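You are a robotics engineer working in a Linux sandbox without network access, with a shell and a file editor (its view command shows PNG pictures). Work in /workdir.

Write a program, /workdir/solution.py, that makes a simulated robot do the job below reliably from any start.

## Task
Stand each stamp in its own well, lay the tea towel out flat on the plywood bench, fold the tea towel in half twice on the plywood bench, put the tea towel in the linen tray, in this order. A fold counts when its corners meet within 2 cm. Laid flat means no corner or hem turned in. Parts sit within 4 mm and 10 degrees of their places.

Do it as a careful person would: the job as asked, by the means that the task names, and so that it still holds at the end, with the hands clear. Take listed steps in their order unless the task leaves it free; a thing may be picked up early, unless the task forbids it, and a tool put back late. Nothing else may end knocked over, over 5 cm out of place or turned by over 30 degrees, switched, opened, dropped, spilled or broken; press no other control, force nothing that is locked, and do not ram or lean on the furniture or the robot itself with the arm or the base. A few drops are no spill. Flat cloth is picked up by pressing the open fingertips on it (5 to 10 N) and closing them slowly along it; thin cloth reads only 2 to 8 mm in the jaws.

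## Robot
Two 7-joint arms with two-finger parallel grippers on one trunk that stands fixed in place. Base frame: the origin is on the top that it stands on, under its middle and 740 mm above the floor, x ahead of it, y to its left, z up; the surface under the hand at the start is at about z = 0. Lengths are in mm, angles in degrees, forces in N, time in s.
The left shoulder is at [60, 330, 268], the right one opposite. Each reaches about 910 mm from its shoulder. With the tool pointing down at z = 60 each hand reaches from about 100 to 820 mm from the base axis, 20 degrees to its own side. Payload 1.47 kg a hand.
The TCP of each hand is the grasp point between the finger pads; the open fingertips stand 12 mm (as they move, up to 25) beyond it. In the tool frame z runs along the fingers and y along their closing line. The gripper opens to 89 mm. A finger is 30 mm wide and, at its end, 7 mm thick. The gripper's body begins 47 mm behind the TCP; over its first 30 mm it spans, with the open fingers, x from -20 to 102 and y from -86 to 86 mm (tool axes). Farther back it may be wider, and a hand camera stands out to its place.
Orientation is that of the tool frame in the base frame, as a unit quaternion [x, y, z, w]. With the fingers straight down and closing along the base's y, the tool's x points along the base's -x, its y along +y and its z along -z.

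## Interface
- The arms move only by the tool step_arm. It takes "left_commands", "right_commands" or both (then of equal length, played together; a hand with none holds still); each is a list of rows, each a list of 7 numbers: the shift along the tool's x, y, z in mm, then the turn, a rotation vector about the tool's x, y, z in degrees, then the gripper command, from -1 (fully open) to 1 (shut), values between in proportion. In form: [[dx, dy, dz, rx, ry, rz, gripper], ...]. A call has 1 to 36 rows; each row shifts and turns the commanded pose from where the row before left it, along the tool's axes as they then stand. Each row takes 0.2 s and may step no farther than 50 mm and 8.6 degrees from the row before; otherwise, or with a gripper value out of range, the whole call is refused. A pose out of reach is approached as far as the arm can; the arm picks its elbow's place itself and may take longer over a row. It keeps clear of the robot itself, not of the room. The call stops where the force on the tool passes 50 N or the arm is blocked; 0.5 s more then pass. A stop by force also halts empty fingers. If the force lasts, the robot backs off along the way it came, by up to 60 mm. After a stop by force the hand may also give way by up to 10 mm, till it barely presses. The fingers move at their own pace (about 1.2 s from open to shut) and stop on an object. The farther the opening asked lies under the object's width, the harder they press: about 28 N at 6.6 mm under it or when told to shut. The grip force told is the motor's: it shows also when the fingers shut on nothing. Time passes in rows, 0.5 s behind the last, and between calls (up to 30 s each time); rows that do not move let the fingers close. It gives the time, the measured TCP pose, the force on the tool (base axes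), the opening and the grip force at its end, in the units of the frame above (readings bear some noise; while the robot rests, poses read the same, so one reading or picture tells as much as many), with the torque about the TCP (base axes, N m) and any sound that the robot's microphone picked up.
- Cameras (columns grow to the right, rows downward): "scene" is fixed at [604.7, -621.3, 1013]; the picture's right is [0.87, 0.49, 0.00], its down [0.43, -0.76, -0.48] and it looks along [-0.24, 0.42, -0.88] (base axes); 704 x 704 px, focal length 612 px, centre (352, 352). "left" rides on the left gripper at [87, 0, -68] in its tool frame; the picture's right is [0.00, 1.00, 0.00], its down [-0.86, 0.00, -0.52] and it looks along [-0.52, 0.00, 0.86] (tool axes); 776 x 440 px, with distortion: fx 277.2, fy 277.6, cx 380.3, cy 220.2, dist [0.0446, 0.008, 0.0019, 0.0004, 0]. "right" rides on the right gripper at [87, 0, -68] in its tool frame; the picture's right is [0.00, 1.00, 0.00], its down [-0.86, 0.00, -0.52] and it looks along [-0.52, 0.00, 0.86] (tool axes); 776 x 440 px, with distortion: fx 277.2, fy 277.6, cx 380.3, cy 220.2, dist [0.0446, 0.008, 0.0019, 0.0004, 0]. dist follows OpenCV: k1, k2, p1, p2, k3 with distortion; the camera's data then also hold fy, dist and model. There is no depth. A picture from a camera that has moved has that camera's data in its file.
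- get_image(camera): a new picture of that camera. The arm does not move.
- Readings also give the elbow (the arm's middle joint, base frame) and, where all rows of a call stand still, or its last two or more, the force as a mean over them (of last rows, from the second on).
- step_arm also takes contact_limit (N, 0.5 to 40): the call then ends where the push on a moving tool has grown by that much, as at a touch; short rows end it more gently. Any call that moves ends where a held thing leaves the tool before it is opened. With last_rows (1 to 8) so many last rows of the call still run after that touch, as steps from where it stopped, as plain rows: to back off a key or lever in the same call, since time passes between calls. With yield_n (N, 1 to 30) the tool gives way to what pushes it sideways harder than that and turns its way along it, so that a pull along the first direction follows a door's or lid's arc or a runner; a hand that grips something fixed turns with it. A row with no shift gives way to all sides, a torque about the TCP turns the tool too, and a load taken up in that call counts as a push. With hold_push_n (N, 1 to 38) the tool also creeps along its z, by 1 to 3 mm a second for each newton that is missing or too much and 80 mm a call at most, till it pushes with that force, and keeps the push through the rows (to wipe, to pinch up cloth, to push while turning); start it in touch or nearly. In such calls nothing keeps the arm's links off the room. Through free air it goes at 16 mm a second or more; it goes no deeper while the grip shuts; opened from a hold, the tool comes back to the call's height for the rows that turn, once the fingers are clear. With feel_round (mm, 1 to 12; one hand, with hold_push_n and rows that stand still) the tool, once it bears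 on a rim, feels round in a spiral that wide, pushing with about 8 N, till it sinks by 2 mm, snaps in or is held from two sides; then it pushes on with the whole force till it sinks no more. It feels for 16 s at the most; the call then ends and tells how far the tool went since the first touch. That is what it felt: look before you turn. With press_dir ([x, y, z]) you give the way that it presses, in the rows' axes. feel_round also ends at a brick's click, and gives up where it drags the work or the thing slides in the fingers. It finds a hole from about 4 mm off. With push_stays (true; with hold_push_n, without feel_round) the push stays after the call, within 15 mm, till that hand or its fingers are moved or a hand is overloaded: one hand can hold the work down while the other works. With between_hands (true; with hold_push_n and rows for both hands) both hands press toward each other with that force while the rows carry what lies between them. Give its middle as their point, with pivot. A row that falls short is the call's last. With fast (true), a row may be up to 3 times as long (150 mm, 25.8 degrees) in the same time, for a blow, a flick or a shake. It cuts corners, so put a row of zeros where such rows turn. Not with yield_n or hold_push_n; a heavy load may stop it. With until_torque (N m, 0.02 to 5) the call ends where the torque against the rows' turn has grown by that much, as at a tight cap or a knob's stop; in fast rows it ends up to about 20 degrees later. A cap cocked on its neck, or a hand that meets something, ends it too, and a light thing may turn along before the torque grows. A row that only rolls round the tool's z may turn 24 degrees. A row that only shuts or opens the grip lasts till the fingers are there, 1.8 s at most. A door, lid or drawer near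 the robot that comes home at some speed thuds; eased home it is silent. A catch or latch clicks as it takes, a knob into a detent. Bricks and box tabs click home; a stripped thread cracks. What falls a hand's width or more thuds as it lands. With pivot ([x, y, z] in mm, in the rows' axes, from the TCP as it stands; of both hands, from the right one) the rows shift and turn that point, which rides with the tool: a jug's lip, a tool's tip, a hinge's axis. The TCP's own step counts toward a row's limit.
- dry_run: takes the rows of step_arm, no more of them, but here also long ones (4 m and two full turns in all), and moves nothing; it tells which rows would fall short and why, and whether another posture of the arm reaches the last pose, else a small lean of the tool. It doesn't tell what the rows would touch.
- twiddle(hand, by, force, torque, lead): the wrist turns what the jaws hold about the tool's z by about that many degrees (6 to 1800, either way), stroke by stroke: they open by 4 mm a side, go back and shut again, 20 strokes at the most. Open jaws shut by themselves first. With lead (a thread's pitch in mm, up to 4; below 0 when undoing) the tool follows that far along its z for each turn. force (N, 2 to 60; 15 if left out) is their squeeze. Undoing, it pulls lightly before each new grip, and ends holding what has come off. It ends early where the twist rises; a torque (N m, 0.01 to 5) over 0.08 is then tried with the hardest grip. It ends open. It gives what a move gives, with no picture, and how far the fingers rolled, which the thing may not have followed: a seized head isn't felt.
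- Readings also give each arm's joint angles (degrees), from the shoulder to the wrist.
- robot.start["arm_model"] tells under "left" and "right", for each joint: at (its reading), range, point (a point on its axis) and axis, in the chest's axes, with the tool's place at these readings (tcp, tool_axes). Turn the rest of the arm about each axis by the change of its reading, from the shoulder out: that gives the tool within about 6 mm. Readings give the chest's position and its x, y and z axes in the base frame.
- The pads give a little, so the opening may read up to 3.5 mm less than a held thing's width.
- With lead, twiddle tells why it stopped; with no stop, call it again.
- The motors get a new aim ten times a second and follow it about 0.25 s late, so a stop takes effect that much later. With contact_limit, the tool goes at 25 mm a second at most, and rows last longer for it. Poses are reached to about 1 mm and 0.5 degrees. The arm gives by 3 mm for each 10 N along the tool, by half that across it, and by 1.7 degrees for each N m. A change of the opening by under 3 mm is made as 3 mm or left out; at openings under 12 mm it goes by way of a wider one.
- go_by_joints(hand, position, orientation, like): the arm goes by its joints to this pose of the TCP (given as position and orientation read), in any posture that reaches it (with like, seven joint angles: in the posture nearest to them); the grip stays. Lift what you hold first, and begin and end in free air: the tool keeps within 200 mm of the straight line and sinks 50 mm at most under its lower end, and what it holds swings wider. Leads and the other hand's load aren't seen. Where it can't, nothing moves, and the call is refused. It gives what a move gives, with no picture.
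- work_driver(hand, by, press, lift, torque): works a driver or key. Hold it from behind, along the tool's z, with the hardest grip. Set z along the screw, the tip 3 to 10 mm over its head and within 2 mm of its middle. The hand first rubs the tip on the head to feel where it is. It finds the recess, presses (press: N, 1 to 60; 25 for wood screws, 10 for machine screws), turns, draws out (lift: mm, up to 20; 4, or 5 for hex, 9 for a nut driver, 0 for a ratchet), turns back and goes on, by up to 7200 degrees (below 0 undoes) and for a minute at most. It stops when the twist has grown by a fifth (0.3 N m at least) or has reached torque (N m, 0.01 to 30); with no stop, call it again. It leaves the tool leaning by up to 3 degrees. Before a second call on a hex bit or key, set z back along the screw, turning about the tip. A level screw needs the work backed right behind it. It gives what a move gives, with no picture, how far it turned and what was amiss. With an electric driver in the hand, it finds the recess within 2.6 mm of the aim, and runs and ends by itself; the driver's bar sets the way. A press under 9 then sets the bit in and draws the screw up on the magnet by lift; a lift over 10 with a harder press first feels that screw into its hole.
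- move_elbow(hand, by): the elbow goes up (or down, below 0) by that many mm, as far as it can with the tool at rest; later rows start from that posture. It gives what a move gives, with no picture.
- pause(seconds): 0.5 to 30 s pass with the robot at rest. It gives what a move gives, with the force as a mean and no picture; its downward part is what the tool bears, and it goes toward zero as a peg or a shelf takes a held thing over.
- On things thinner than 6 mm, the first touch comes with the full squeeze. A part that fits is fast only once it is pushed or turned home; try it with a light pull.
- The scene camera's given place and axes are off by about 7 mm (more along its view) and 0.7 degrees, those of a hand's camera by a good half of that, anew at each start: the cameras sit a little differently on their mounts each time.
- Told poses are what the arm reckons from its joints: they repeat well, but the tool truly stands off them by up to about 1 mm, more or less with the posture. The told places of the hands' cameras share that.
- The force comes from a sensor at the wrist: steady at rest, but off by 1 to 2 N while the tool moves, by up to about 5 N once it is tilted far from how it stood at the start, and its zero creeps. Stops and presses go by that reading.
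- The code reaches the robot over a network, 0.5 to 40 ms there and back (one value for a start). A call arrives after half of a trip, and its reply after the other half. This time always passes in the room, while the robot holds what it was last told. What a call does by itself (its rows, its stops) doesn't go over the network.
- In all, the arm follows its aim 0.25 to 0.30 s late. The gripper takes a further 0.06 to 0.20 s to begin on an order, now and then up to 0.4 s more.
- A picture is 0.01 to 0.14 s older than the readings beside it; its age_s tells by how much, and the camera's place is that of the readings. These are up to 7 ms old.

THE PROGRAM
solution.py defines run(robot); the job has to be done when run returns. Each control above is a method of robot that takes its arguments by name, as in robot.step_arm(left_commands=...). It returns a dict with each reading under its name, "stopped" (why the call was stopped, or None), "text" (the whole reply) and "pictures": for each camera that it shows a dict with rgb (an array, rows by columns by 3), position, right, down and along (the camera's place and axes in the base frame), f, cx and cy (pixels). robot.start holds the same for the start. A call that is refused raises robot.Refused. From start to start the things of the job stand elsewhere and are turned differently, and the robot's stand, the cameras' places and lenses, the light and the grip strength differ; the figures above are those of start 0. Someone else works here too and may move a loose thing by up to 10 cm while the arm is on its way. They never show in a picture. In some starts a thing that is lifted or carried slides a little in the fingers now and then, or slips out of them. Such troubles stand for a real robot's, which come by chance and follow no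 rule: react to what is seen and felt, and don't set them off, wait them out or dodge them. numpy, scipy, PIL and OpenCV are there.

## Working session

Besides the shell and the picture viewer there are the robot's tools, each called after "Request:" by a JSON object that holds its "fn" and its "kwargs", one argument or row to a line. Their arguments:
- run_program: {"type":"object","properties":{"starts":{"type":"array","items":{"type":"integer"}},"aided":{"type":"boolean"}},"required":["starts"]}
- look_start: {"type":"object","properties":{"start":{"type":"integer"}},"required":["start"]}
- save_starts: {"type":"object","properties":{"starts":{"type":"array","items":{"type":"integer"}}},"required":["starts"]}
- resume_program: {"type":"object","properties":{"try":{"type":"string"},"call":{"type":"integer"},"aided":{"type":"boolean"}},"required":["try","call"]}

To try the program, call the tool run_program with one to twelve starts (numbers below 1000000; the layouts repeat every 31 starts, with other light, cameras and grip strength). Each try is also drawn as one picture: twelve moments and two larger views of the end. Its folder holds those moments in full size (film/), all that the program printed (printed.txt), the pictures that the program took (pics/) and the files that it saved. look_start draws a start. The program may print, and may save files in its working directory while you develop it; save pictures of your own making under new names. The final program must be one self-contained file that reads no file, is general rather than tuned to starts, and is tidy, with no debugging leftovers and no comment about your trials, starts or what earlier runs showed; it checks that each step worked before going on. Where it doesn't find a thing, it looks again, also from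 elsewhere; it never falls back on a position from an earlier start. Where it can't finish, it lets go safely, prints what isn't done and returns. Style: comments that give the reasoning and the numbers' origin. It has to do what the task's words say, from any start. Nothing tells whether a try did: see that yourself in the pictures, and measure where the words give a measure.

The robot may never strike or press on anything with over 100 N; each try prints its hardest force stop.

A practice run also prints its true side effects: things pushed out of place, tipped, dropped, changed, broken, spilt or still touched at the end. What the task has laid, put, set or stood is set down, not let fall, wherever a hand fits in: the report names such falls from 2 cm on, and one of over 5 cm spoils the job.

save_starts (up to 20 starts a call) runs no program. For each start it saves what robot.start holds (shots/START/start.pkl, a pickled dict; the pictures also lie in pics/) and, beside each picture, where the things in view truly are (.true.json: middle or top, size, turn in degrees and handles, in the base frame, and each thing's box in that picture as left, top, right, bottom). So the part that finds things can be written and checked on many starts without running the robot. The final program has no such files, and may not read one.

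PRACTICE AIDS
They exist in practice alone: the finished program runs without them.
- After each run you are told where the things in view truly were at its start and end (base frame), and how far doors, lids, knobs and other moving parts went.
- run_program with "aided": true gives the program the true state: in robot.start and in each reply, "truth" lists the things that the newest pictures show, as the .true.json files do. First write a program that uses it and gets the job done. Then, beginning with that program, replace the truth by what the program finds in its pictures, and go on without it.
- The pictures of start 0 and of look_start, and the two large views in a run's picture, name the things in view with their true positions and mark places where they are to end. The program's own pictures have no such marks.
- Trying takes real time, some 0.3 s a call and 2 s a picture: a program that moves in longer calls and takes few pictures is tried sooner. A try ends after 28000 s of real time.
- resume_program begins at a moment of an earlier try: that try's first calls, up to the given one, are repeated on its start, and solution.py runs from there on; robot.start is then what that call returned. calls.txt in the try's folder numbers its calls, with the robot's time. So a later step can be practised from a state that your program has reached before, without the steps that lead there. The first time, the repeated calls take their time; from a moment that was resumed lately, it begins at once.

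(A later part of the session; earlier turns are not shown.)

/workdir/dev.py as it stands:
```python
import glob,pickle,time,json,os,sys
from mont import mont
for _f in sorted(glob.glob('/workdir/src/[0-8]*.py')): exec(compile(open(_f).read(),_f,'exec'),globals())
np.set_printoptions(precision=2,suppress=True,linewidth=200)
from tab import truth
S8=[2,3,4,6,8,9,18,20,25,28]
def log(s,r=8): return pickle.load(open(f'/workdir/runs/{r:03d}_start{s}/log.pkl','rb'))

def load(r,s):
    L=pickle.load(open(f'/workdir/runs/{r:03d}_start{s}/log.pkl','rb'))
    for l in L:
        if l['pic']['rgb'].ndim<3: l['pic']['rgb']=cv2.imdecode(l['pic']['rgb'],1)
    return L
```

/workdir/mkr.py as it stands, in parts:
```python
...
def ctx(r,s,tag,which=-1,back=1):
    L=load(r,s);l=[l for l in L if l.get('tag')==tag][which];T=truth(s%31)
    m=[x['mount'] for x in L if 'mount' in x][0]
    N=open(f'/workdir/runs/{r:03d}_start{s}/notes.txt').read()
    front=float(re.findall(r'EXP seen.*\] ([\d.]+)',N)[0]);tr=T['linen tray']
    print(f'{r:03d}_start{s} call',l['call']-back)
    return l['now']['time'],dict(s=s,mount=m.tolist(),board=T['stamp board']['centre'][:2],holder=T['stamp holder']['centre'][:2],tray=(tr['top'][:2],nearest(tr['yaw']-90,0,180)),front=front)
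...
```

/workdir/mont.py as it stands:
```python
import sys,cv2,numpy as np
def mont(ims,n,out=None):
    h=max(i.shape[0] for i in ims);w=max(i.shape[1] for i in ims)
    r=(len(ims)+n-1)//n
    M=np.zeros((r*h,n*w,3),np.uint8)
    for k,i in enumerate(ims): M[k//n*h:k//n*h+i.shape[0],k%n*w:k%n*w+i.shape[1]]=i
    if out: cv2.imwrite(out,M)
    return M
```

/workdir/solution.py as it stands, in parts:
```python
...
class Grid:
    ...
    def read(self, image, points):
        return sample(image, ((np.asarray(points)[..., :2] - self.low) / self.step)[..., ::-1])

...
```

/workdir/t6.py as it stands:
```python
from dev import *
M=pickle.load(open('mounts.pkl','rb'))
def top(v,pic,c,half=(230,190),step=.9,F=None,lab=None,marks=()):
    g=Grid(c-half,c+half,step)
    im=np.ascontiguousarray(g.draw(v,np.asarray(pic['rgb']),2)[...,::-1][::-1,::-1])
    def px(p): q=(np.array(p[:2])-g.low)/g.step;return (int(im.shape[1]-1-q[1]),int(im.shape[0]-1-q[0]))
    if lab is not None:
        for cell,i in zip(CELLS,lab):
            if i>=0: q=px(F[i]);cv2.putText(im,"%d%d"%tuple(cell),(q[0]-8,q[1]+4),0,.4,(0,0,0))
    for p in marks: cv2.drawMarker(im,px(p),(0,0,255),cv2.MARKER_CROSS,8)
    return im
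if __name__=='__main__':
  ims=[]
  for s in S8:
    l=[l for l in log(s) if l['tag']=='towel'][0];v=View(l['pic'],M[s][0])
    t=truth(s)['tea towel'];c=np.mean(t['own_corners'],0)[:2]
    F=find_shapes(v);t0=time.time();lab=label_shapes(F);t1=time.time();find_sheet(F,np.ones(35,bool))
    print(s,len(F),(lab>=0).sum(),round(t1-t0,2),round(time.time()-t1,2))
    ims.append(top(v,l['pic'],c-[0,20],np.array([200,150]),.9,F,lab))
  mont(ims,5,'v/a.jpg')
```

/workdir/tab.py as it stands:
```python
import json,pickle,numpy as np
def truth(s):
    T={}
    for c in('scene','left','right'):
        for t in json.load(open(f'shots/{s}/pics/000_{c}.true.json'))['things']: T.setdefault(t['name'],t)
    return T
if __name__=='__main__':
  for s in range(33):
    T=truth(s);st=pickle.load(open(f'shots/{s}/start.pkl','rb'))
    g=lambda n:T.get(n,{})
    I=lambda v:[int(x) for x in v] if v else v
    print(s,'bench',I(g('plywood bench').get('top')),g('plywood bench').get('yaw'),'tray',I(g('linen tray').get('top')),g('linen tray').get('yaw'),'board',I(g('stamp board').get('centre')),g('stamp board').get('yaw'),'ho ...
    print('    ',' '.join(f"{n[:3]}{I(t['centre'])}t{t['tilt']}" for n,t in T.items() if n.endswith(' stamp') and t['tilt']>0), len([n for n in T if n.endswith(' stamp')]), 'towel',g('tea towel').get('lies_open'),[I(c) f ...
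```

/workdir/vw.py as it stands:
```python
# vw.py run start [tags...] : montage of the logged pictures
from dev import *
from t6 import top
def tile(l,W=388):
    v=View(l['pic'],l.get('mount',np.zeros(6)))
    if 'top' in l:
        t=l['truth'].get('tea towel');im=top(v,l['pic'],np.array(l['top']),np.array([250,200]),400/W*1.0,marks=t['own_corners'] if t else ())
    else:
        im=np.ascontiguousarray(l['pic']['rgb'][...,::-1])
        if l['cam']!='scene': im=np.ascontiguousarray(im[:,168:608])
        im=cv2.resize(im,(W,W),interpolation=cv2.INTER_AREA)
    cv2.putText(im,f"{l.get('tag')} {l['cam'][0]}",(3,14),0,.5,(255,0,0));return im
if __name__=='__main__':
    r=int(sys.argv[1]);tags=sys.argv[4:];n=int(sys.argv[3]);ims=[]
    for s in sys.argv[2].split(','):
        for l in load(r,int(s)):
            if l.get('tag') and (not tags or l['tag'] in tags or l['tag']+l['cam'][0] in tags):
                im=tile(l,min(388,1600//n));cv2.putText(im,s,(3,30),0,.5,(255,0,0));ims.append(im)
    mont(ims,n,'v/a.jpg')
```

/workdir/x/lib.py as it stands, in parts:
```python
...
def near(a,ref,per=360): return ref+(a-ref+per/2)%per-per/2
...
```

Request:
{"fn": "run_program", "kwargs": {
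  "starts": [0,1,5,18,22,26,30,16,15,7,17,23],
  "aided": true
}}

```text
start 0: the program ran to its end; ended at 258 s after 119 calls; force stops 0; side effects: none; picture: runs/019_start0/film.png
truly, at the start (base frame, mm): round stamp middle [555.0, 492.0, 13.0], turned -3.0 degrees; square stamp middle [431.0, 268.0, 35.0], turned 16.0 degrees; triangle stamp middle [526.0, 335.0, 35.0], turned 90.0 degrees; hexagon stamp middle [458.0, 161.0, 26.0], turned 83.0 degrees; oblong stamp middle [484.0, 322.0, 35.0], turned 167.0 degrees; oval stamp middle [491.0, 250.0, 35.0], turned -142.0 degrees; diamond stamp middle [548.0, 260.0, 35.0], turned 2.0 degrees; pentagon stamp middle [474.0, 449.0, 26.0], turned -82.0 degrees; tea towel middle [419.0, -66.0, 10.0], its own corners [[573.0, -75.0, 1.0], [534.0, 15.0, 29.0], [273.0, -16.0, 1.0], [298.0, -122.0, 1.0]], 41% lying open; plywood bench top [186.0, -40.0, 0.0], turned 90.0 degrees; linen tray top [386.0, -426.0, 4.0], turned 111.0 degrees; stamp board middle [406.0, 305.0, 5.0], turned 90.0 degrees; stamp holder middle [336.0, 305.0, 18.0], turned 90.0 degrees
truly, at the end (base frame, mm): round stamp middle [555.0, 492.0, 13.0], turned -3.0 degrees; square stamp middle [431.0, 268.0, 35.0], turned 16.0 degrees; triangle stamp middle [526.0, 335.0, 35.0], turned 90.0 degrees; hexagon stamp middle [458.0, 161.0, 26.0], turned 83.0 degrees; oblong stamp middle [484.0, 322.0, 35.0], turned 167.0 degrees; oval stamp middle [491.0, 250.0, 35.0], turned -142.0 degrees; diamond stamp middle [548.0, 260.0, 35.0], turned 2.0 degrees; pentagon stamp middle [474.0, 449.0, 26.0], turned -82.0 degrees; tea towel middle [382.0, -406.0, 11.0], its own corners [[235.0, -417.0, 19.0], [329.0, -332.0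, 1.0], [326.0, -284.0, 8.0], [244.0, -422.0, 15.0]], 34% lying open; plywood bench top [186.0, -40.0, 0.0], turned 90.0 degrees; linen tray top [386.0, -426.0, 4.0], turned 111.0 degrees; stamp holder middle [336.0, 305.0, 18.0], turned 90.0 degrees; stamp board middle [406.0, 305.0, 5.0], turned 90.0 degrees; linen tray middle [386.0, -426.0, 13.0], turned 111.0 degrees
EXP F1 [237 340] [50, 16]
EXP F2 [260 214] [120, 140, 18, 134, 143, 110]
EXP T [128, 160, 11, 48, 161, 124]

start 1: the program ran to its end; ended at 277 s after 121 calls; force stops 0; side effects: none; picture: runs/019_start1/film.png
truly, at the start (base frame, mm): round stamp middle [518.0, 496.0, 26.0], turned 115.0 degrees; square stamp middle [490.0, 279.0, 35.0], turned 107.0 degrees; triangle stamp middle [576.0, 385.0, 35.0], turned 90.0 degrees; hexagon stamp middle [581.0, 265.0, 35.0], turned 90.0 degrees; oblong stamp middle [505.0, 363.0, 35.0], turned 14.0 degrees; oval stamp middle [557.0, 205.0, 26.0], turned -67.0 degrees; diamond stamp middle [581.0, 325.0, 35.0], turned 90.0 degrees; pentagon stamp middle [483.0, 435.0, 35.0], turned -127.0 degrees; tea towel middle [384.0, 16.0, 12.0], its own corners [[527.0, 66.0, 1.0], [458.0, 139.0, 35.0], [224.0, 19.0, 1.0], [292.0, -79.0, 1.0]], 40% lying open; plywood bench top [236.0, 10.0, 0.0], turned 90.0 degrees; linen tray top [459.0, -359.0, 4.0], turned 115.0 degrees; stamp holder middle [386.0, 355.0, 18.0], turned 90.0 degrees; stamp board middle [456.0, 355.0, 5.0], turned 90.0 degrees
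truly, at the end (base frame, mm): round stamp middle [518.0, 496.0, 26.0], turned 115.0 degrees; square stamp middle [490.0, 279.0, 35.0], turned 107.0 degrees; triangle stamp middle [576.0, 385.0, 35.0], turned 90.0 degrees; hexagon stamp middle [581.0, 265.0, 35.0], turned 90.0 degrees; oblong stamp middle [505.0, 363.0, 35.0], turned 14.0 degrees; oval stamp middle [557.0, 205.0, 26.0], turned -67.0 degrees; diamond stamp middle [581.0, 325.0, 35.0], turned 90.0 degrees; pentagon stamp middle [483.0, 435.0, 35.0], turned -127.0 degrees; tea towel middle [461.0, -357.0, 11.0], its own corners [[312.0, -369.0, 6.0], [380.0, -288.0, 23.0], [377.0, -284.0, 29.0], [334.0, -372.0, 5.0]], 29% lying open; plywood bench top [236.0, 10.0, 0.0], turned 90.0 degrees; linen tray top [459.0, -359.0, 4.0], turned 115.0 degrees; stamp holder middle [386.0, 355.0, 18.0], turned 90.0 degrees; stamp board middle [456.0, 355.0, 5.0], turned 90.0 degrees; linen tray middle [459.0, -359.0, 13.0], turned 115.0 degrees
EXP F1 [235 332] [37, 13]
EXP F2 [253 191] [85, 54, 51, 50, 100, 64]
EXP T [107, 100, 22, 7, 109, 97]

start 5: the program ran to its end; ended at 287 s after 139 calls; force stops 0; side effects: none; picture: runs/019_start5/film.png
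truly, at the start (base frame, mm): round stamp middle [561.0, 356.0, 35.0], turned 11.0 degrees; square stamp middle [461.0, 275.0, 35.0], turned 90.0 degrees; triangle stamp middle [439.0, 337.0, 35.0], turned -145.0 degrees; hexagon stamp middle [531.0, 215.0, 35.0], turned 90.0 degrees; oblong stamp middle [443.0, 382.0, 35.0], turned -92.0 degrees; oval stamp middle [483.0, 209.0, 35.0], turned -147.0 degrees; diamond stamp middle [531.0, 275.0, 35.0], turned 90.0 degrees; pentagon stamp middle [413.0, 486.0, 11.0], turned 14.0 degrees; tea towel middle [413.0, -81.0, 12.0], its own corners [[562.0, -60.0, 1.0], [517.0, 16.0, 30.0], [260.0, -38.0, 1.0], [300.0, -143.0, 1.0]], 42% lying open; linen tray top [386.0, -414.0, 4.0], turned 78.0 degrees; stamp board middle [406.0, 305.0, 5.0], turned 90.0 degrees; stamp holder middle [336.0, 305.0, 18.0], turned 90.0 degrees; linen tray middle [386.0, -414.0, 13.0], turned 78.0 degrees
truly, at the end (base frame, mm): round stamp middle [561.0, 356.0, 35.0], turned 11.0 degrees; square stamp middle [461.0, 275.0, 35.0], turned 90.0 degrees; triangle stamp middle [439.0, 337.0, 35.0], turned -145.0 degrees; hexagon stamp middle [531.0, 215.0, 35.0], turned 90.0 degrees; oblong stamp middle [443.0, 382.0, 35.0], turned -92.0 degrees; oval stamp middle [483.0, 209.0, 35.0], turned -147.0 degrees; diamond stamp middle [531.0, 275.0, 35.0], turned 90.0 degrees; pentagon stamp middle [413.0, 486.0, 11.0], turned 14.0 degrees; tea towel middle [372.0, -436.0, 10.0], its own corners [[265.0, -353.0, 5.0], [298.0, -345.0, 17.0], [274.0, -372.0, 5.0], [295.0, -341.0, 5.0]], 26% lying open; plywood bench top [186.0, -40.0, 0.0], turned 90.0 degrees; linen tray top [386.0, -414.0, 4.0], turned 78.0 degrees; stamp holder middle [336.0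, 305.0, 18.0], turned 90.0 degrees; stamp board middle [406.0, 305.0, 5.0], turned 90.0 degrees; linen tray middle [386.0, -414.0, 13.0], turned 78.0 degrees
EXP F1 [216 334] [16, 11]
EXP F2 [220 180] [32, 12, 31, 38, 22, 36]
EXP T [36, 37, 32, 38, 21, 13]

start 18: the program ran to its end; ended at 270 s after 121 calls; force stops 0; side effects: none; picture: runs/019_start18/film.png
truly, at the start (base frame, mm): round stamp middle [497.0, 478.0, 35.0], turned -24.0 degrees; square stamp middle [417.0, 257.0, 35.0], turned -81.0 degrees; triangle stamp middle [476.0, 385.0, 35.0], turned 90.0 degrees; hexagon stamp middle [497.0, 199.0, 26.0], turned 132.0 degrees; oblong stamp middle [406.0, 374.0, 35.0], turned 170.0 degrees; oval stamp middle [397.0, 210.0, 26.0], turned 91.0 degrees; diamond stamp middle [476.0, 287.0, 35.0], turned -119.0 degrees; pentagon stamp middle [409.0, 447.0, 35.0], turned 90.0 degrees; tea towel middle [305.0, -7.0, 13.0], its own corners [[455.0, -4.0, 1.0], [418.0, 79.0, 29.0], [155.0, 42.0, 1.0], [188.0, -67.0, 1.0]], 40% lying open; plywood bench top [136.0, 10.0, 0.0], turned 90.0 degrees; linen tray top [315.0, -377.0, 4.0], turned 101.0 degrees; stamp holder middle [286.0, 355.0, 18.0], turned 90.0 degrees; stamp board middle [356.0, 355.0, 5.0], turned 90.0 degrees
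truly, at the end (base frame, mm): round stamp middle [497.0, 478.0, 35.0], turned -24.0 degrees; square stamp middle [417.0, 257.0, 35.0], turned -81.0 degrees; triangle stamp middle [476.0, 385.0, 35.0], turned 90.0 degrees; hexagon stamp middle [497.0, 199.0, 26.0], turned 132.0 degrees; oblong stamp middle [406.0, 374.0, 35.0], turned 170.0 degrees; oval stamp middle [397.0, 210.0, 26.0], turned 91.0 degrees; diamond stamp middle [476.0, 287.0, 35.0], turned -119.0 degrees; pentagon stamp middle [409.0, 447.0, 35.0], turned 90.0 degrees; tea towel middle [320.0, -392.0, 13.0], its own corners [[246.0, -330.0, 5.0], [208.0, -340.0, 7.0], [216.0, -335.0, 26.0], [241.0, -342.0, 26.0]], 23% lying open; plywood bench top [136.0, 10.0, 0.0], turned 90.0 degrees; linen tray top [315.0, -377.0, 4.0], turned 101.0 degrees; stamp board middle [356.0, 355.0, 5.0], turned 90.0 degrees; stamp holder middle [286.0, 355.0, 18.0], turned 90.0 degrees; linen tray middle [315.0, -377.0, 13.0], turned 101.0 degrees
EXP F1 [217 329] [44, 23]
EXP F2 [222 158] [65, 27, 53, 12, 63, 32]
EXP T [39, 25, 24, 21, 36, 38]

start 22: the program ran to its end; ended at 263 s after 125 calls; force stops 0; side effects: none; picture: runs/019_start22/film.png
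truly, at the start (base frame, mm): round stamp middle [581.0, 445.0, 35.0], turned 90.0 degrees; square stamp middle [516.0, 307.0, 35.0], turned -120.0 degrees; triangle stamp middle [576.0, 385.0, 35.0], turned 90.0 degrees; hexagon stamp middle [581.0, 265.0, 35.0], turned 90.0 degrees; oblong stamp middle [484.0, 420.0, 35.0], turned 46.0 degrees; oval stamp middle [545.0, 204.0, 11.0], turned -47.0 degrees; diamond stamp middle [589.0, 200.0, 26.0], turned -133.0 degrees; pentagon stamp middle [508.0, 543.0, 11.0], turned 2.0 degrees; tea towel middle [377.0, -24.0, 10.0], its own corners [[529.0, -21.0, 1.0], [486.0, 59.0, 30.0], [228.0, 20.0, 1.0], [261.0, -89.0, 1.0]], 42% lying open; linen tray top [410.0, -373.0, 4.0], turned 80.0 degrees; stamp holder middle [386.0, 355.0, 18.0], turned 90.0 degrees; stamp board middle [456.0, 355.0, 5.0], turned 90.0 degrees
truly, at the end (base frame, mm): round stamp middle [581.0, 445.0, 35.0], turned 90.0 degrees; square stamp middle [516.0, 307.0, 35.0], turned -120.0 degrees; triangle stamp middle [576.0, 385.0, 35.0], turned 90.0 degrees; hexagon stamp middle [581.0, 265.0, 35.0], turned 90.0 degrees; oblong stamp middle [484.0, 420.0, 35.0], turned 46.0 degrees; oval stamp middle [545.0, 204.0, 11.0], turned -47.0 degrees; diamond stamp middle [589.0, 200.0, 26.0], turned -133.0 degrees; pentagon stamp middle [508.0, 543.0, 11.0], turned 2.0 degrees; tea towel middle [412.0, -387.0, 9.0], its own corners [[284.0, -293.0, 5.0], [350.0, -273.0, 12.0], [338.0, -309.0, 7.0], [330.0, -312.0, 5.0]], 32% lying open; plywood bench top [236.0, 10.0, 0.0], turned 90.0 degrees; linen tray top [410.0, -373.0, 4.0], turned 80.0 degrees; stamp holder middle [386.0, 355.0, 18.0], turned 90.0 degrees; stamp board middle [456.0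, 355.0, 5.0], turned 90.0 degrees; linen tray middle [410.0, -373.0, 13.0], turned 80.0 degrees
EXP F1 [233 338] [49, 16]
EXP F2 [254 180] [57, 26, 74, 41, 55, 66]
EXP T [69, 8, 49, 38, 56, 44]

start 26: the program ran to its end; ended at 266 s after 119 calls; force stops 0; side effects: none; picture: runs/019_start26/film.png
truly, at the start (base frame, mm): round stamp middle [558.0, 509.0, 13.0], turned 35.0 degrees; square stamp middle [424.0, 255.0, 35.0], turned -14.0 degrees; triangle stamp middle [552.0, 355.0, 35.0], turned 91.0 degrees; hexagon stamp middle [531.0, 215.0, 35.0], turned 90.0 degrees; oblong stamp middle [431.0, 322.0, 35.0], turned 4.0 degrees; oval stamp middle [451.0, 208.0, 35.0], turned 92.0 degrees; diamond stamp middle [544.0, 151.0, 26.0], turned -143.0 degrees; pentagon stamp middle [452.0, 379.0, 35.0], turned -146.0 degrees; tea towel middle [377.0, -91.0, 10.0], its own corners [[528.0, -85.0, 1.0], [484.0, -12.0, 29.0], [226.0, -45.0, 1.0], [260.0, -155.0, 1.0]], 42% lying open; plywood bench top [186.0, -40.0, 0.0], turned 90.0 degrees; linen tray top [357.0, -434.0, 4.0], turned 97.0 degrees; stamp board middle [406.0, 305.0, 5.0], turned 90.0 degrees; stamp holder middle [336.0, 305.0, 18.0], turned 90.0 degrees
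truly, at the end (base frame, mm): round stamp middle [558.0, 509.0, 13.0], turned 35.0 degrees; square stamp middle [424.0, 255.0, 35.0], turned -14.0 degrees; triangle stamp middle [552.0, 355.0, 35.0], turned 91.0 degrees; hexagon stamp middle [531.0, 215.0, 35.0], turned 90.0 degrees; oblong stamp middle [431.0, 322.0, 35.0], turned 4.0 degrees; oval stamp middle [451.0, 208.0, 35.0], turned 92.0 degrees; diamond stamp middle [544.0, 151.0, 26.0], turned -143.0 degrees; pentagon stamp middle [452.0, 379.0, 35.0], turned -146.0 degrees; tea towel middle [373.0, -468.0, 12.0], its own corners [[254.0, -396.0, 5.0], [269.0, -393.0, 8.0], [265.0, -404.0, 5.0], [287.0, -402.0, 5.0]], 24% lying open; plywood bench top [186.0, -40.0, 0.0], turned 90.0 degrees; linen tray top [357.0, -434.0, 4.0], turned 97.0 degrees; stamp holder middle [336.0, 305.0, 18.0], turned 90.0 degrees; stamp board middle [406.0, 305.0, 5.0], turned 90.0 degrees; linen tray middle [357.0, -434.0, 13.0], turned 97.0 degrees
EXP F1 [228 334] [20, 19]
EXP F2 [242 158] [17, 21, 52, 38, 43, 40]
EXP T [15, 22, 33, 12, 13, 20]

start 30: the program ran to its end; ended at 259 s after 120 calls; force stops 0; side effects: none; picture: runs/019_start30/film.png
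truly, at the start (base frame, mm): round stamp middle [549.0, 384.0, 35.0], turned 105.0 degrees; square stamp middle [478.0, 261.0, 35.0], turned -155.0 degrees; triangle stamp middle [576.0, 335.0, 35.0], turned 90.0 degrees; hexagon stamp middle [546.0, 115.0, 13.0], turned -14.0 degrees; oblong stamp middle [513.0, 323.0, 35.0], turned -170.0 degrees; oval stamp middle [471.0, 164.0, 26.0], turned 77.0 degrees; diamond stamp middle [579.0, 251.0, 35.0], turned 57.0 degrees; pentagon stamp middle [491.0, 381.0, 35.0], turned 63.0 degrees; tea towel middle [392.0, -80.0, 11.0], its own corners [[541.0, -60.0, 1.0], [494.0, 16.0, 29.0], [239.0, -47.0, 1.0], [283.0, -151.0, 1.0]], 42% lying open; plywood bench top [236.0, -40.0, 0.0], turned 90.0 degrees; linen tray top [447.0, -416.0, 4.0], turned 101.0 degrees; stamp holder middle [386.0, 305.0, 18.0], turned 90.0 degrees; stamp board middle [456.0, 305.0, 5.0], turned 90.0 degrees
truly, at the end (base frame, mm): round stamp middle [549.0, 384.0, 35.0], turned 105.0 degrees; square stamp middle [478.0, 261.0, 35.0], turned -155.0 degrees; triangle stamp middle [576.0, 335.0, 35.0], turned 90.0 degrees; hexagon stamp middle [546.0, 115.0, 13.0], turned -14.0 degrees; oblong stamp middle [513.0, 323.0, 35.0], turned -170.0 degrees; oval stamp middle [471.0, 164.0, 26.0], turned 77.0 degrees; diamond stamp middle [579.0, 251.0, 35.0], turned 57.0 degrees; pentagon stamp middle [491.0, 381.0, 35.0], turned 63.0 degrees; tea towel middle [449.0, -421.0, 9.0], its own corners [[304.0, -379.0, 5.0], [345.0, -361.0, 15.0], [354.0, -354.0, 5.0], [370.0, -369.0, 5.0]], 28% lying open; plywood bench top [236.0, -40.0, 0.0], turned 90.0 degrees; linen tray top [447.0, -416.0, 4.0], turned 101.0 degrees; stamp holder middle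 [386.0, 305.0, 18.0], turned 90.0 degrees; stamp board middle [456.0, 305.0, 5.0], turned 90.0 degrees; linen tray middle [447.0, -416.0, 13.0], turned 101.0 degrees
EXP F1 [213 331] [43, 19]
EXP F2 [251 173] [43, 28, 67, 14, 51, 33]
EXP T [45, 21, 66, 15, 55, 28]

start 16: the program ran to its end; ended at 344 s after 160 calls; force stops 0; side effects: none; picture: runs/019_start16/film.png
truly, at the start (base frame, mm): round stamp middle [499.0, 248.0, 35.0], turned 170.0 degrees; square stamp middle [487.0, 167.0, 35.0], turned -49.0 degrees; triangle stamp middle [543.0, 445.0, 26.0], turned -36.0 degrees; hexagon stamp middle [585.0, 133.0, 35.0], turned 12.0 degrees; oblong stamp middle [565.0, 283.0, 35.0], turned -105.0 degrees; oval stamp middle [528.0, 108.0, 26.0], turned 132.0 degrees; diamond stamp middle [581.0, 225.0, 35.0], turned 90.0 degrees; pentagon stamp middle [503.0, 295.0, 35.0], turned 175.0 degrees; tea towel middle [391.0, -99.0, 12.0], its own corners [[552.0, -70.0, 1.0], [483.0, 11.0, 35.0], [230.0, -67.0, 1.0], [286.0, -173.0, 1.0]], 41% lying open; plywood bench top [236.0, -90.0, 0.0], turned 90.0 degrees; linen tray top [458.0, -445.0, 4.0], turned 104.0 degrees; stamp holder middle [386.0, 255.0, 18.0], turned 90.0 degrees; stamp board middle [456.0, 255.0, 5.0], turned 90.0 degrees
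truly, at the end (base frame, mm): round stamp middle [499.0, 248.0, 35.0], turned 170.0 degrees; square stamp middle [487.0, 167.0, 35.0], turned -49.0 degrees; triangle stamp middle [543.0, 445.0, 26.0], turned -36.0 degrees; hexagon stamp middle [585.0, 133.0, 35.0], turned 12.0 degrees; oblong stamp middle [565.0, 283.0, 35.0], turned -105.0 degrees; oval stamp middle [528.0, 108.0, 26.0], turned 132.0 degrees; diamond stamp middle [581.0, 225.0, 35.0], turned 90.0 degrees; pentagon stamp middle [503.0, 295.0, 35.0], turned 175.0 degrees; tea towel middle [454.0, -423.0, 11.0], its own corners [[381.0, -320.0, 1.0], [315.0, -403.0, 5.0], [311.0, -424.0, 18.0], [431.0, -295.0, 1.0]], 35% lying open; plywood bench top [236.0, -90.0, 0.0], turned 90.0 degrees; linen tray top [458.0, -445.0, 4.0], turned 104.0 degrees; stamp holder middle [386.0, 255.0, 18.0], turned 90.0 degrees; stamp board middle [456.0, 255.0, 5.0], turned 90.0 degrees; linen tray middle [458.0, -445.0, 13.0], turned 104.0 degrees
EXP F1 [231 337] [11, 40]
EXP F2 [280 210] [46, 156, 129, 49, 80, 162]
EXP T [106, 177, 55, 25, 126, 158]

start 15: the program ran to its end; ended at 258 s after 119 calls; force stops 0; side effects: none; picture: runs/019_start15/film.png
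truly, at the start (base frame, mm): round stamp middle [594.0, 451.0, 13.0], turned 2.0 degrees; square stamp middle [491.0, 213.0, 35.0], turned 67.0 degrees; triangle stamp middle [496.0, 295.0, 35.0], turned 7.0 degrees; hexagon stamp middle [581.0, 165.0, 35.0], turned 90.0 degrees; oblong stamp middle [490.0, 396.0, 26.0], turned 101.0 degrees; oval stamp middle [553.0, 83.0, 11.0], turned 83.0 degrees; diamond stamp middle [581.0, 225.0, 35.0], turned 90.0 degrees; pentagon stamp middle [558.0, 310.0, 35.0], turned -45.0 degrees; tea towel middle [460.0, -93.0, 10.0], its own corners [[611.0, -100.0, 1.0], [576.0, -7.0, 31.0], [314.0, -38.0, 1.0], [340.0, -149.0, 1.0]], 41% lying open; plywood bench top [236.0, -90.0, 0.0], turned 90.0 degrees; linen tray top [441.0, -463.0, 4.0], turned 106.0 degrees; stamp holder middle [386.0, 255.0, 18.0], turned 90.0 degrees; stamp board middle [456.0, 255.0, 5.0], turned 90.0 degrees
truly, at the end (base frame, mm): round stamp middle [594.0, 451.0, 13.0], turned 2.0 degrees; square stamp middle [491.0, 213.0, 35.0], turned 67.0 degrees; triangle stamp middle [496.0, 295.0, 35.0], turned 7.0 degrees; hexagon stamp middle [581.0, 165.0, 35.0], turned 90.0 degrees; oblong stamp middle [490.0, 396.0, 26.0], turned 101.0 degrees; oval stamp middle [553.0, 83.0, 11.0], turned 83.0 degrees; diamond stamp middle [581.0, 225.0, 35.0], turned 90.0 degrees; pentagon stamp middle [558.0, 310.0, 35.0], turned -45.0 degrees; tea towel middle [440.0, -475.0, 9.0], its own corners [[300.0, -447.0, 5.0], [333.0, -415.0, 5.0], [323.0, -431.0, 18.0], [339.0, -430.0, 22.0]], 27% lying open; plywood bench top [236.0, -90.0, 0.0], turned 90.0 degrees; linen tray top [441.0, -463.0, 4.0], turned 106.0 degrees; stamp holder middle [386.0, 255.0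, 18.0], turned 90.0 degrees; stamp board middle [456.0, 255.0, 5.0], turned 90.0 degrees; linen tray middle [441.0, -463.0, 13.0], turned 106.0 degrees
EXP F1 [223 339] [22, 8]
EXP F2 [239 169] [45, 10, 49, 31, 40, 28]
EXP T [45, 16, 45, 22, 30, 23]

start 7: the program ran to its end; ended at 296 s after 134 calls; force stops 0; side effects: none; picture: runs/019_start7/film.png
truly, at the start (base frame, mm): round stamp middle [562.0, 399.0, 13.0], turned 62.0 degrees; square stamp middle [515.0, 110.0, 35.0], turned -85.0 degrees; triangle stamp middle [576.0, 235.0, 35.0], turned 90.0 degrees; hexagon stamp middle [581.0, 115.0, 35.0], turned 90.0 degrees; oblong stamp middle [525.0, 234.0, 35.0], turned -130.0 degrees; oval stamp middle [511.0, 57.0, 26.0], turned 104.0 degrees; diamond stamp middle [581.0, 175.0, 35.0], turned 90.0 degrees; pentagon stamp middle [509.0, 297.0, 35.0], turned 90.0 degrees; tea towel middle [373.0, -159.0, 12.0], its own corners [[527.0, -160.0, 1.0], [484.0, -75.0, 29.0], [223.0, -107.0, 1.0], [256.0, -214.0, 1.0]], 41% lying open; plywood bench top [236.0, -140.0, 0.0], turned 90.0 degrees; linen tray top [483.0, -491.0, 4.0], turned 95.0 degrees; stamp holder middle [386.0, 205.0, 18.0], turned 90.0 degrees; stamp board middle [456.0, 205.0, 5.0], turned 90.0 degrees; linen tray middle [483.0, -491.0, 13.0], turned 95.0 degrees
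truly, at the end (base frame, mm): round stamp middle [562.0, 399.0, 13.0], turned 62.0 degrees; square stamp middle [515.0, 110.0, 35.0], turned -85.0 degrees; triangle stamp middle [576.0, 235.0, 35.0], turned 90.0 degrees; hexagon stamp middle [581.0, 115.0, 35.0], turned 90.0 degrees; oblong stamp middle [525.0, 234.0, 35.0], turned -130.0 degrees; oval stamp middle [511.0, 57.0, 26.0], turned 104.0 degrees; diamond stamp middle [581.0, 175.0, 35.0], turned 90.0 degrees; pentagon stamp middle [509.0, 297.0, 35.0], turned 90.0 degrees; tea towel middle [478.0, -469.0, 12.0], its own corners [[329.0, -451.0, 30.0], [430.0, -387.0, 1.0], [456.0, -331.0, 4.0], [366.0, -444.0, 23.0]], 35% lying open; plywood bench top [236.0, -140.0, 0.0], turned 90.0 degrees; linen tray top [483.0, -491.0, 4.0], turned 95.0 degrees; stamp holder middle [386.0, 205.0, 18.0], turned 90.0 degrees; stamp board middle [456.0, 205.0, 5.0], turned 90.0 degrees; linen tray middle [483.0, -491.0, 13.0], turned 95.0 degrees
EXP F1 [232 338] [34, 11]
EXP F2 [261 206] [98, 101, 31, 121, 125, 76]
EXP T [123, 145, 38, 61, 176, 88]

start 17: the program ran to its end; ended at 268 s after 119 calls; force stops 0; side effects: none; picture: runs/019_start17/film.png
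truly, at the start (base frame, mm): round stamp middle [558.0, 288.0, 35.0], turned 86.0 degrees; square stamp middle [580.0, 96.0, 35.0], turned 111.0 degrees; triangle stamp middle [576.0, 235.0, 35.0], turned 90.0 degrees; hexagon stamp middle [523.0, 44.0, 26.0], turned 26.0 degrees; oblong stamp middle [511.0, 240.0, 35.0], turned 90.0 degrees; oval stamp middle [522.0, 111.0, 35.0], turned 0.0 degrees; diamond stamp middle [567.0, 179.0, 35.0], turned -60.0 degrees; pentagon stamp middle [511.0, 285.0, 35.0], turned 89.0 degrees; tea towel middle [395.0, -147.0, 11.0], its own corners [[545.0, -127.0, 1.0], [492.0, -44.0, 37.0], [242.0, -115.0, 1.0], [285.0, -222.0, 1.0]], 41% lying open; plywood bench top [236.0, -140.0, 0.0], turned 90.0 degrees; linen tray top [437.0, -484.0, 4.0], turned 89.0 degrees; stamp holder middle [386.0, 205.0, 18.0], turned 90.0 degrees; stamp board middle [456.0, 205.0, 5.0], turned 90.0 degrees
truly, at the end (base frame, mm): round stamp middle [558.0, 288.0, 35.0], turned 86.0 degrees; square stamp middle [580.0, 96.0, 35.0], turned 111.0 degrees; triangle stamp middle [576.0, 235.0, 35.0], turned 90.0 degrees; hexagon stamp middle [523.0, 44.0, 26.0], turned 26.0 degrees; oblong stamp middle [511.0, 240.0, 35.0], turned 90.0 degrees; oval stamp middle [522.0, 111.0, 35.0], turned 0.0 degrees; diamond stamp middle [567.0, 179.0, 35.0], turned -60.0 degrees; pentagon stamp middle [511.0, 285.0, 35.0], turned 89.0 degrees; tea towel middle [445.0, -508.0, 9.0], its own corners [[306.0, -437.0, 5.0], [350.0, -420.0, 5.0], [364.0, -432.0, 11.0], [364.0, -439.0, 24.0]], 30% lying open; plywood bench top [236.0, -140.0, 0.0], turned 90.0 degrees; linen tray top [437.0, -484.0, 4.0], turned 89.0 degrees; stamp holder middle [386.0, 205.0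, 18.0], turned 90.0 degrees; stamp board middle [456.0, 205.0, 5.0], turned 90.0 degrees; linen tray middle [437.0, -484.0, 13.0], turned 89.0 degrees
EXP F1 [218 334] [20, 11]
EXP F2 [258 163] [48, 16, 61, 17, 65, 21]
EXP T [47, 14, 61, 19, 58, 30]

start 23: the program ran to its end; ended at 253 s after 109 calls; force stops 0; side effects: none; picture: runs/019_start23/film.png
truly, at the start (base frame, mm): round stamp middle [554.0, 322.0, 35.0], turned 136.0 degrees; square stamp middle [470.0, 164.0, 35.0], turned -173.0 degrees; triangle stamp middle [526.0, 235.0, 35.0], turned 90.0 degrees; hexagon stamp middle [531.0, 115.0, 35.0], turned 90.0 degrees; oblong stamp middle [504.0, 277.0, 35.0], turned -96.0 degrees; oval stamp middle [534.0, 51.0, 26.0], turned 98.0 degrees; diamond stamp middle [424.0, 58.0, 26.0], turned -109.0 degrees; pentagon stamp middle [453.0, 285.0, 35.0], turned 7.0 degrees; tea towel middle [336.0, -171.0, 12.0], its own corners [[497.0, -185.0, 1.0], [451.0, -94.0, 35.0], [189.0, -92.0, 1.0], [213.0, -217.0, 1.0]], 41% lying open; plywood bench top [186.0, -140.0, 0.0], turned 90.0 degrees; linen tray top [358.0, -465.0, 4.0], turned 92.0 degrees; stamp holder middle [336.0, 205.0, 18.0], turned 90.0 degrees; stamp board middle [406.0, 205.0, 5.0], turned 90.0 degrees; linen tray middle [358.0, -465.0, 13.0], turned 92.0 degrees
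truly, at the end (base frame, mm): round stamp middle [554.0, 322.0, 35.0], turned 136.0 degrees; square stamp middle [470.0, 164.0, 35.0], turned -173.0 degrees; triangle stamp middle [526.0, 235.0, 35.0], turned 90.0 degrees; hexagon stamp middle [531.0, 115.0, 35.0], turned 90.0 degrees; oblong stamp middle [504.0, 277.0, 35.0], turned -96.0 degrees; oval stamp middle [534.0, 51.0, 26.0], turned 98.0 degrees; diamond stamp middle [424.0, 58.0, 26.0], turned -109.0 degrees; pentagon stamp middle [453.0, 285.0, 35.0], turned 7.0 degrees; tea towel middle [355.0, -142.0, 2.0], its own corners [[139.0, -304.0, 16.0], [564.0, -295.0, 1.0], [571.0, 13.0, 1.0], [155.0, 1.0, 15.0]], 99% lying open; plywood bench top [186.0, -140.0, 0.0], turned 90.0 degrees; linen tray top [358.0, -465.0, 4.0], turned 92.0 degrees; linen tray middle [358.0, -465.0, 13.0], turned 92.0 degrees; stamp holder middle [336.0, 205.0, 18.0], turned 90.0 degrees; stamp board middle [406.0, 205.0, 5.0], turned 90.0 degrees
```

```bash
cd /workdir; python vw.py 19 0,1,5,18,22,26,30,16,15,7,17 6 F1 F2 T; cat > an5.py <<'E'
import re,sys,numpy as np
from dev import load
r=int(sys.argv[1]);V=eval(re.search(r'VAR=(.*)',open(f'runs/{r:03d}_start0/solution.py').read()).group(1))
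for s,v in V.items():
    N=open(f'runs/{r:03d}_start{s}/notes.txt').read()
    if 'EXP grip F1' not in N: continue
    N=N[N.index('EXP grip F1'):];N=N[:N.index('EXP F1')];print(s,v['f1'],v.get('apex'),v.get('round'),re.search(r'F1 (\[.*?\])',N).group(1),re.search(r'EXP laid.*?(\[\[.*)',N).group(1))
    T={}
    for t,c in re.findall(r'TRUTH (\w+) \([\d.]+, [\d.]+, (\[\[.*?\]\])',N): T[t]=np.array(eval(c))
    c=T['pinched'];far=np.argsort(c[:,0])[2:];near=np.argsort(c[:,0])[:2];far=far[np.argsort(-c[far,1])];near=near[np.argsort(-c[near,1])]
    for k in (0,1): print('   bot',*[f"{t[:3]}{T[t][near[k]].tolist()}" for t in ('dragged','apex','near','laid','open')],' top',*[f"{t[:3]}{T[t][far[k]].tolist()}" for t in ('pinched','laid','open')],'d',(T['F1'][far[k]]-T['F1'][near[k]]).tolist())
E
python an5.py 19 | sed 's/, /,/g'
```

```text
0 (17,38,22,(30,45,5)) 0.96 1 [2.3,2.3] [[296,96,5],[291,-180,5]]
   bot dra[279,114,17] ape[275,114,17] nea[275,114,17] lai[263,116,15] ope[250,116,2]  top pin[561,77,2] lai[296,111,6] ope[242,115,16] d [-8,-1,14]
   bot dra[266,-197,16] ape[269,-197,16] nea[270,-197,16] lai[261,-193,4] ope[249,-193,5]  top pin[554,-230,2] lai[292,-197,6] ope[199,-182,9] d [-49,11,6]
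1 (25,46,36,(30,55,6)) 0.96 1 [3.3,7.6] [[305,123,6],[302,-140,5]]
   bot dra[266,145,16] ape[269,145,16] nea[269,145,16] lai[270,145,17] ope[239,137,10]  top pin[557,182,1] lai[307,141,7] ope[241,113,50] d [-36,-11,4]
   bot dra[270,-163,1] ape[266,-161,1] nea[266,-161,1] lai[266,-161,1] ope[270,-167,1]  top pin[574,-113,4] lai[303,-152,6] ope[266,-169,14] d [-4,-2,13]
5 (25,38,22,(30,40,0)) 0.96 0 [1.9,2.9] [[290,69,5],[287,-192,5]]
   bot dra[263,92,16] ape[269,92,16] nea[269,92,16] lai[269,93,15] ope[254,93,9]  top pin[564,130,13] lai[290,91,17] ope[241,85,4] d [-13,-8,-5]
   bot dra[273,-215,15] ape[266,-214,14] nea[266,-214,14] lai[258,-214,14] ope[252,-215,12]  top pin[553,-171,2] lai[288,-212,6] ope[263,-214,15] d [11,1,3]
18 (17,46,36,(30,55,2)) 0.96 1 [2.8,2.8] [[310,96,5],[301,-182,5]]
   bot dra[277,113,16] ape[274,113,15] nea[275,113,15] lai[277,116,15] ope[274,119,12]  top pin[510,61,17] lai[310,96,20] ope[283,99,19] d [9,-20,7]
   bot dra[264,-197,17] ape[265,-197,17] nea[265,-197,16] lai[263,-189,15] ope[205,-180,16]  top pin[496,-233,2] lai[300,-200,5] ope[246,-194,7] d [41,-14,-9]
22 (17,38,22,(30,45,5)) 1.0 1 [2.0,2.4] [[290,76,5],[285,-199,5]]
   bot dra[261,93,16] ape[269,94,16] nea[269,94,16] lai[257,93,5] ope[238,90,7]  top pin[564,132,15] lai[290,93,19] ope[228,54,47] d [-48,-13,-1]
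   bot dra[270,-216,15] ape[263,-216,16] nea[263,-216,15] lai[265,-217,17] ope[245,-219,2]  top pin[557,-173,1] lai[285,-214,6] ope[245,-220,18] d [0,-1,16]
26 (25,46,36,(30,55,6)) 1.0 0 [2.3,3.7] [[313,74,6],[303,-187,6]]
   bot dra[276,100,16] ape[278,100,16] nea[278,100,16] lai[279,99,16] ope[269,99,11]  top pin[559,117,7] lai[315,99,14] ope[252,94,21] d [-17,-5,10]
   bot dra[271,-210,17] ape[268,-210,16] nea[267,-210,16] lai[260,-212,16] ope[257,-211,15]  top pin[554,-185,2] lai[303,-204,7] ope[275,-203,16] d [18,8,1]
30 (25,38,22,(30,40,0)) 1.0 1 [2.0,2.6] [[305,32,6],[297,-229,5]]
   bot dra[280,57,16] ape[283,57,16] nea[284,57,16] lai[278,58,15] ope[226,54,12]  top pin[559,72,10] lai[306,54,15] ope[269,55,14] d [43,1,2]
   bot dra[278,-253,17] ape[275,-253,17] nea[275,-253,17] lai[274,-253,17] ope[263,-255,10]  top pin[550,-218,10] lai[298,-235,13] ope[270,-239,19] d [7,16,9]
16 (17,46,36,(30,55,2)) 1.0 1 [7.5,3.3] [[307,16,5],[298,-260,5]]
   bot dra[262,31,1] ape[271,32,1] nea[272,32,1] lai[276,43,1] ope[268,43,1]  top pin[558,62,13] lai[310,26,16] ope[231,29,8] d [-37,-14,7]
   bot dra[276,-275,15] ape[264,-273,15] nea[262,-273,15] lai[258,-270,12] ope[225,-267,4]  top pin[544,-233,13] lai[297,-271,17] ope[231,-274,10] d [6,-7,6]
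15 (17,38,22,(30,45,5)) 0.96 0 [2.4,2.4] [[298,15,5],[288,-262,5]]
   bot dra[279,32,16] ape[277,32,15] nea[277,32,15] lai[272,33,15] ope[273,35,11]  top pin[557,-9,2] lai[299,28,5] ope[280,32,14] d [7,-3,3]
   bot dra[264,-278,15] ape[266,-278,15] nea[266,-278,15] lai[259,-275,15] ope[251,-275,5]  top pin[547,-315,1] lai[288,-279,5] ope[230,-270,11] d [-21,5,6]
7 (25,46,36,(30,55,6)) 0.96 1 [2.9,2.4] [[311,-19,5],[300,-282,5]]
   bot dra[277,6,18] ape[277,5,18] nea[277,5,18] lai[281,8,18] ope[266,11,9]  top pin[556,-33,2] lai[312,0,6] ope[266,8,20] d [0,-3,11]
   bot dra[264,-305,15] ape[264,-305,15] nea[264,-305,15] lai[262,-297,16] ope[242,-300,8]  top pin[547,-339,1] lai[300,-307,5] ope[209,-291,12] d [-33,9,4]
17 (25,38,22,(30,40,0)) 0.96 1 [2.4,2.4] [[301,-25,5],[288,-288,5]]
   bot dra[283,-1,17] ape[281,-1,17] nea[281,-1,17] lai[287,0,17] ope[271,4,8]  top pin[558,-39,3] lai[303,-2,6] ope[277,3,18] d [6,-1,10]
   bot dra[265,-311,15] ape[266,-311,15] nea[266,-311,15] lai[252,-299,5] ope[236,-298,7]  top pin[550,-348,2] lai[288,-312,6] ope[220,-298,19] d [-16,0,12]
```

View /workdir/v/a.jpg

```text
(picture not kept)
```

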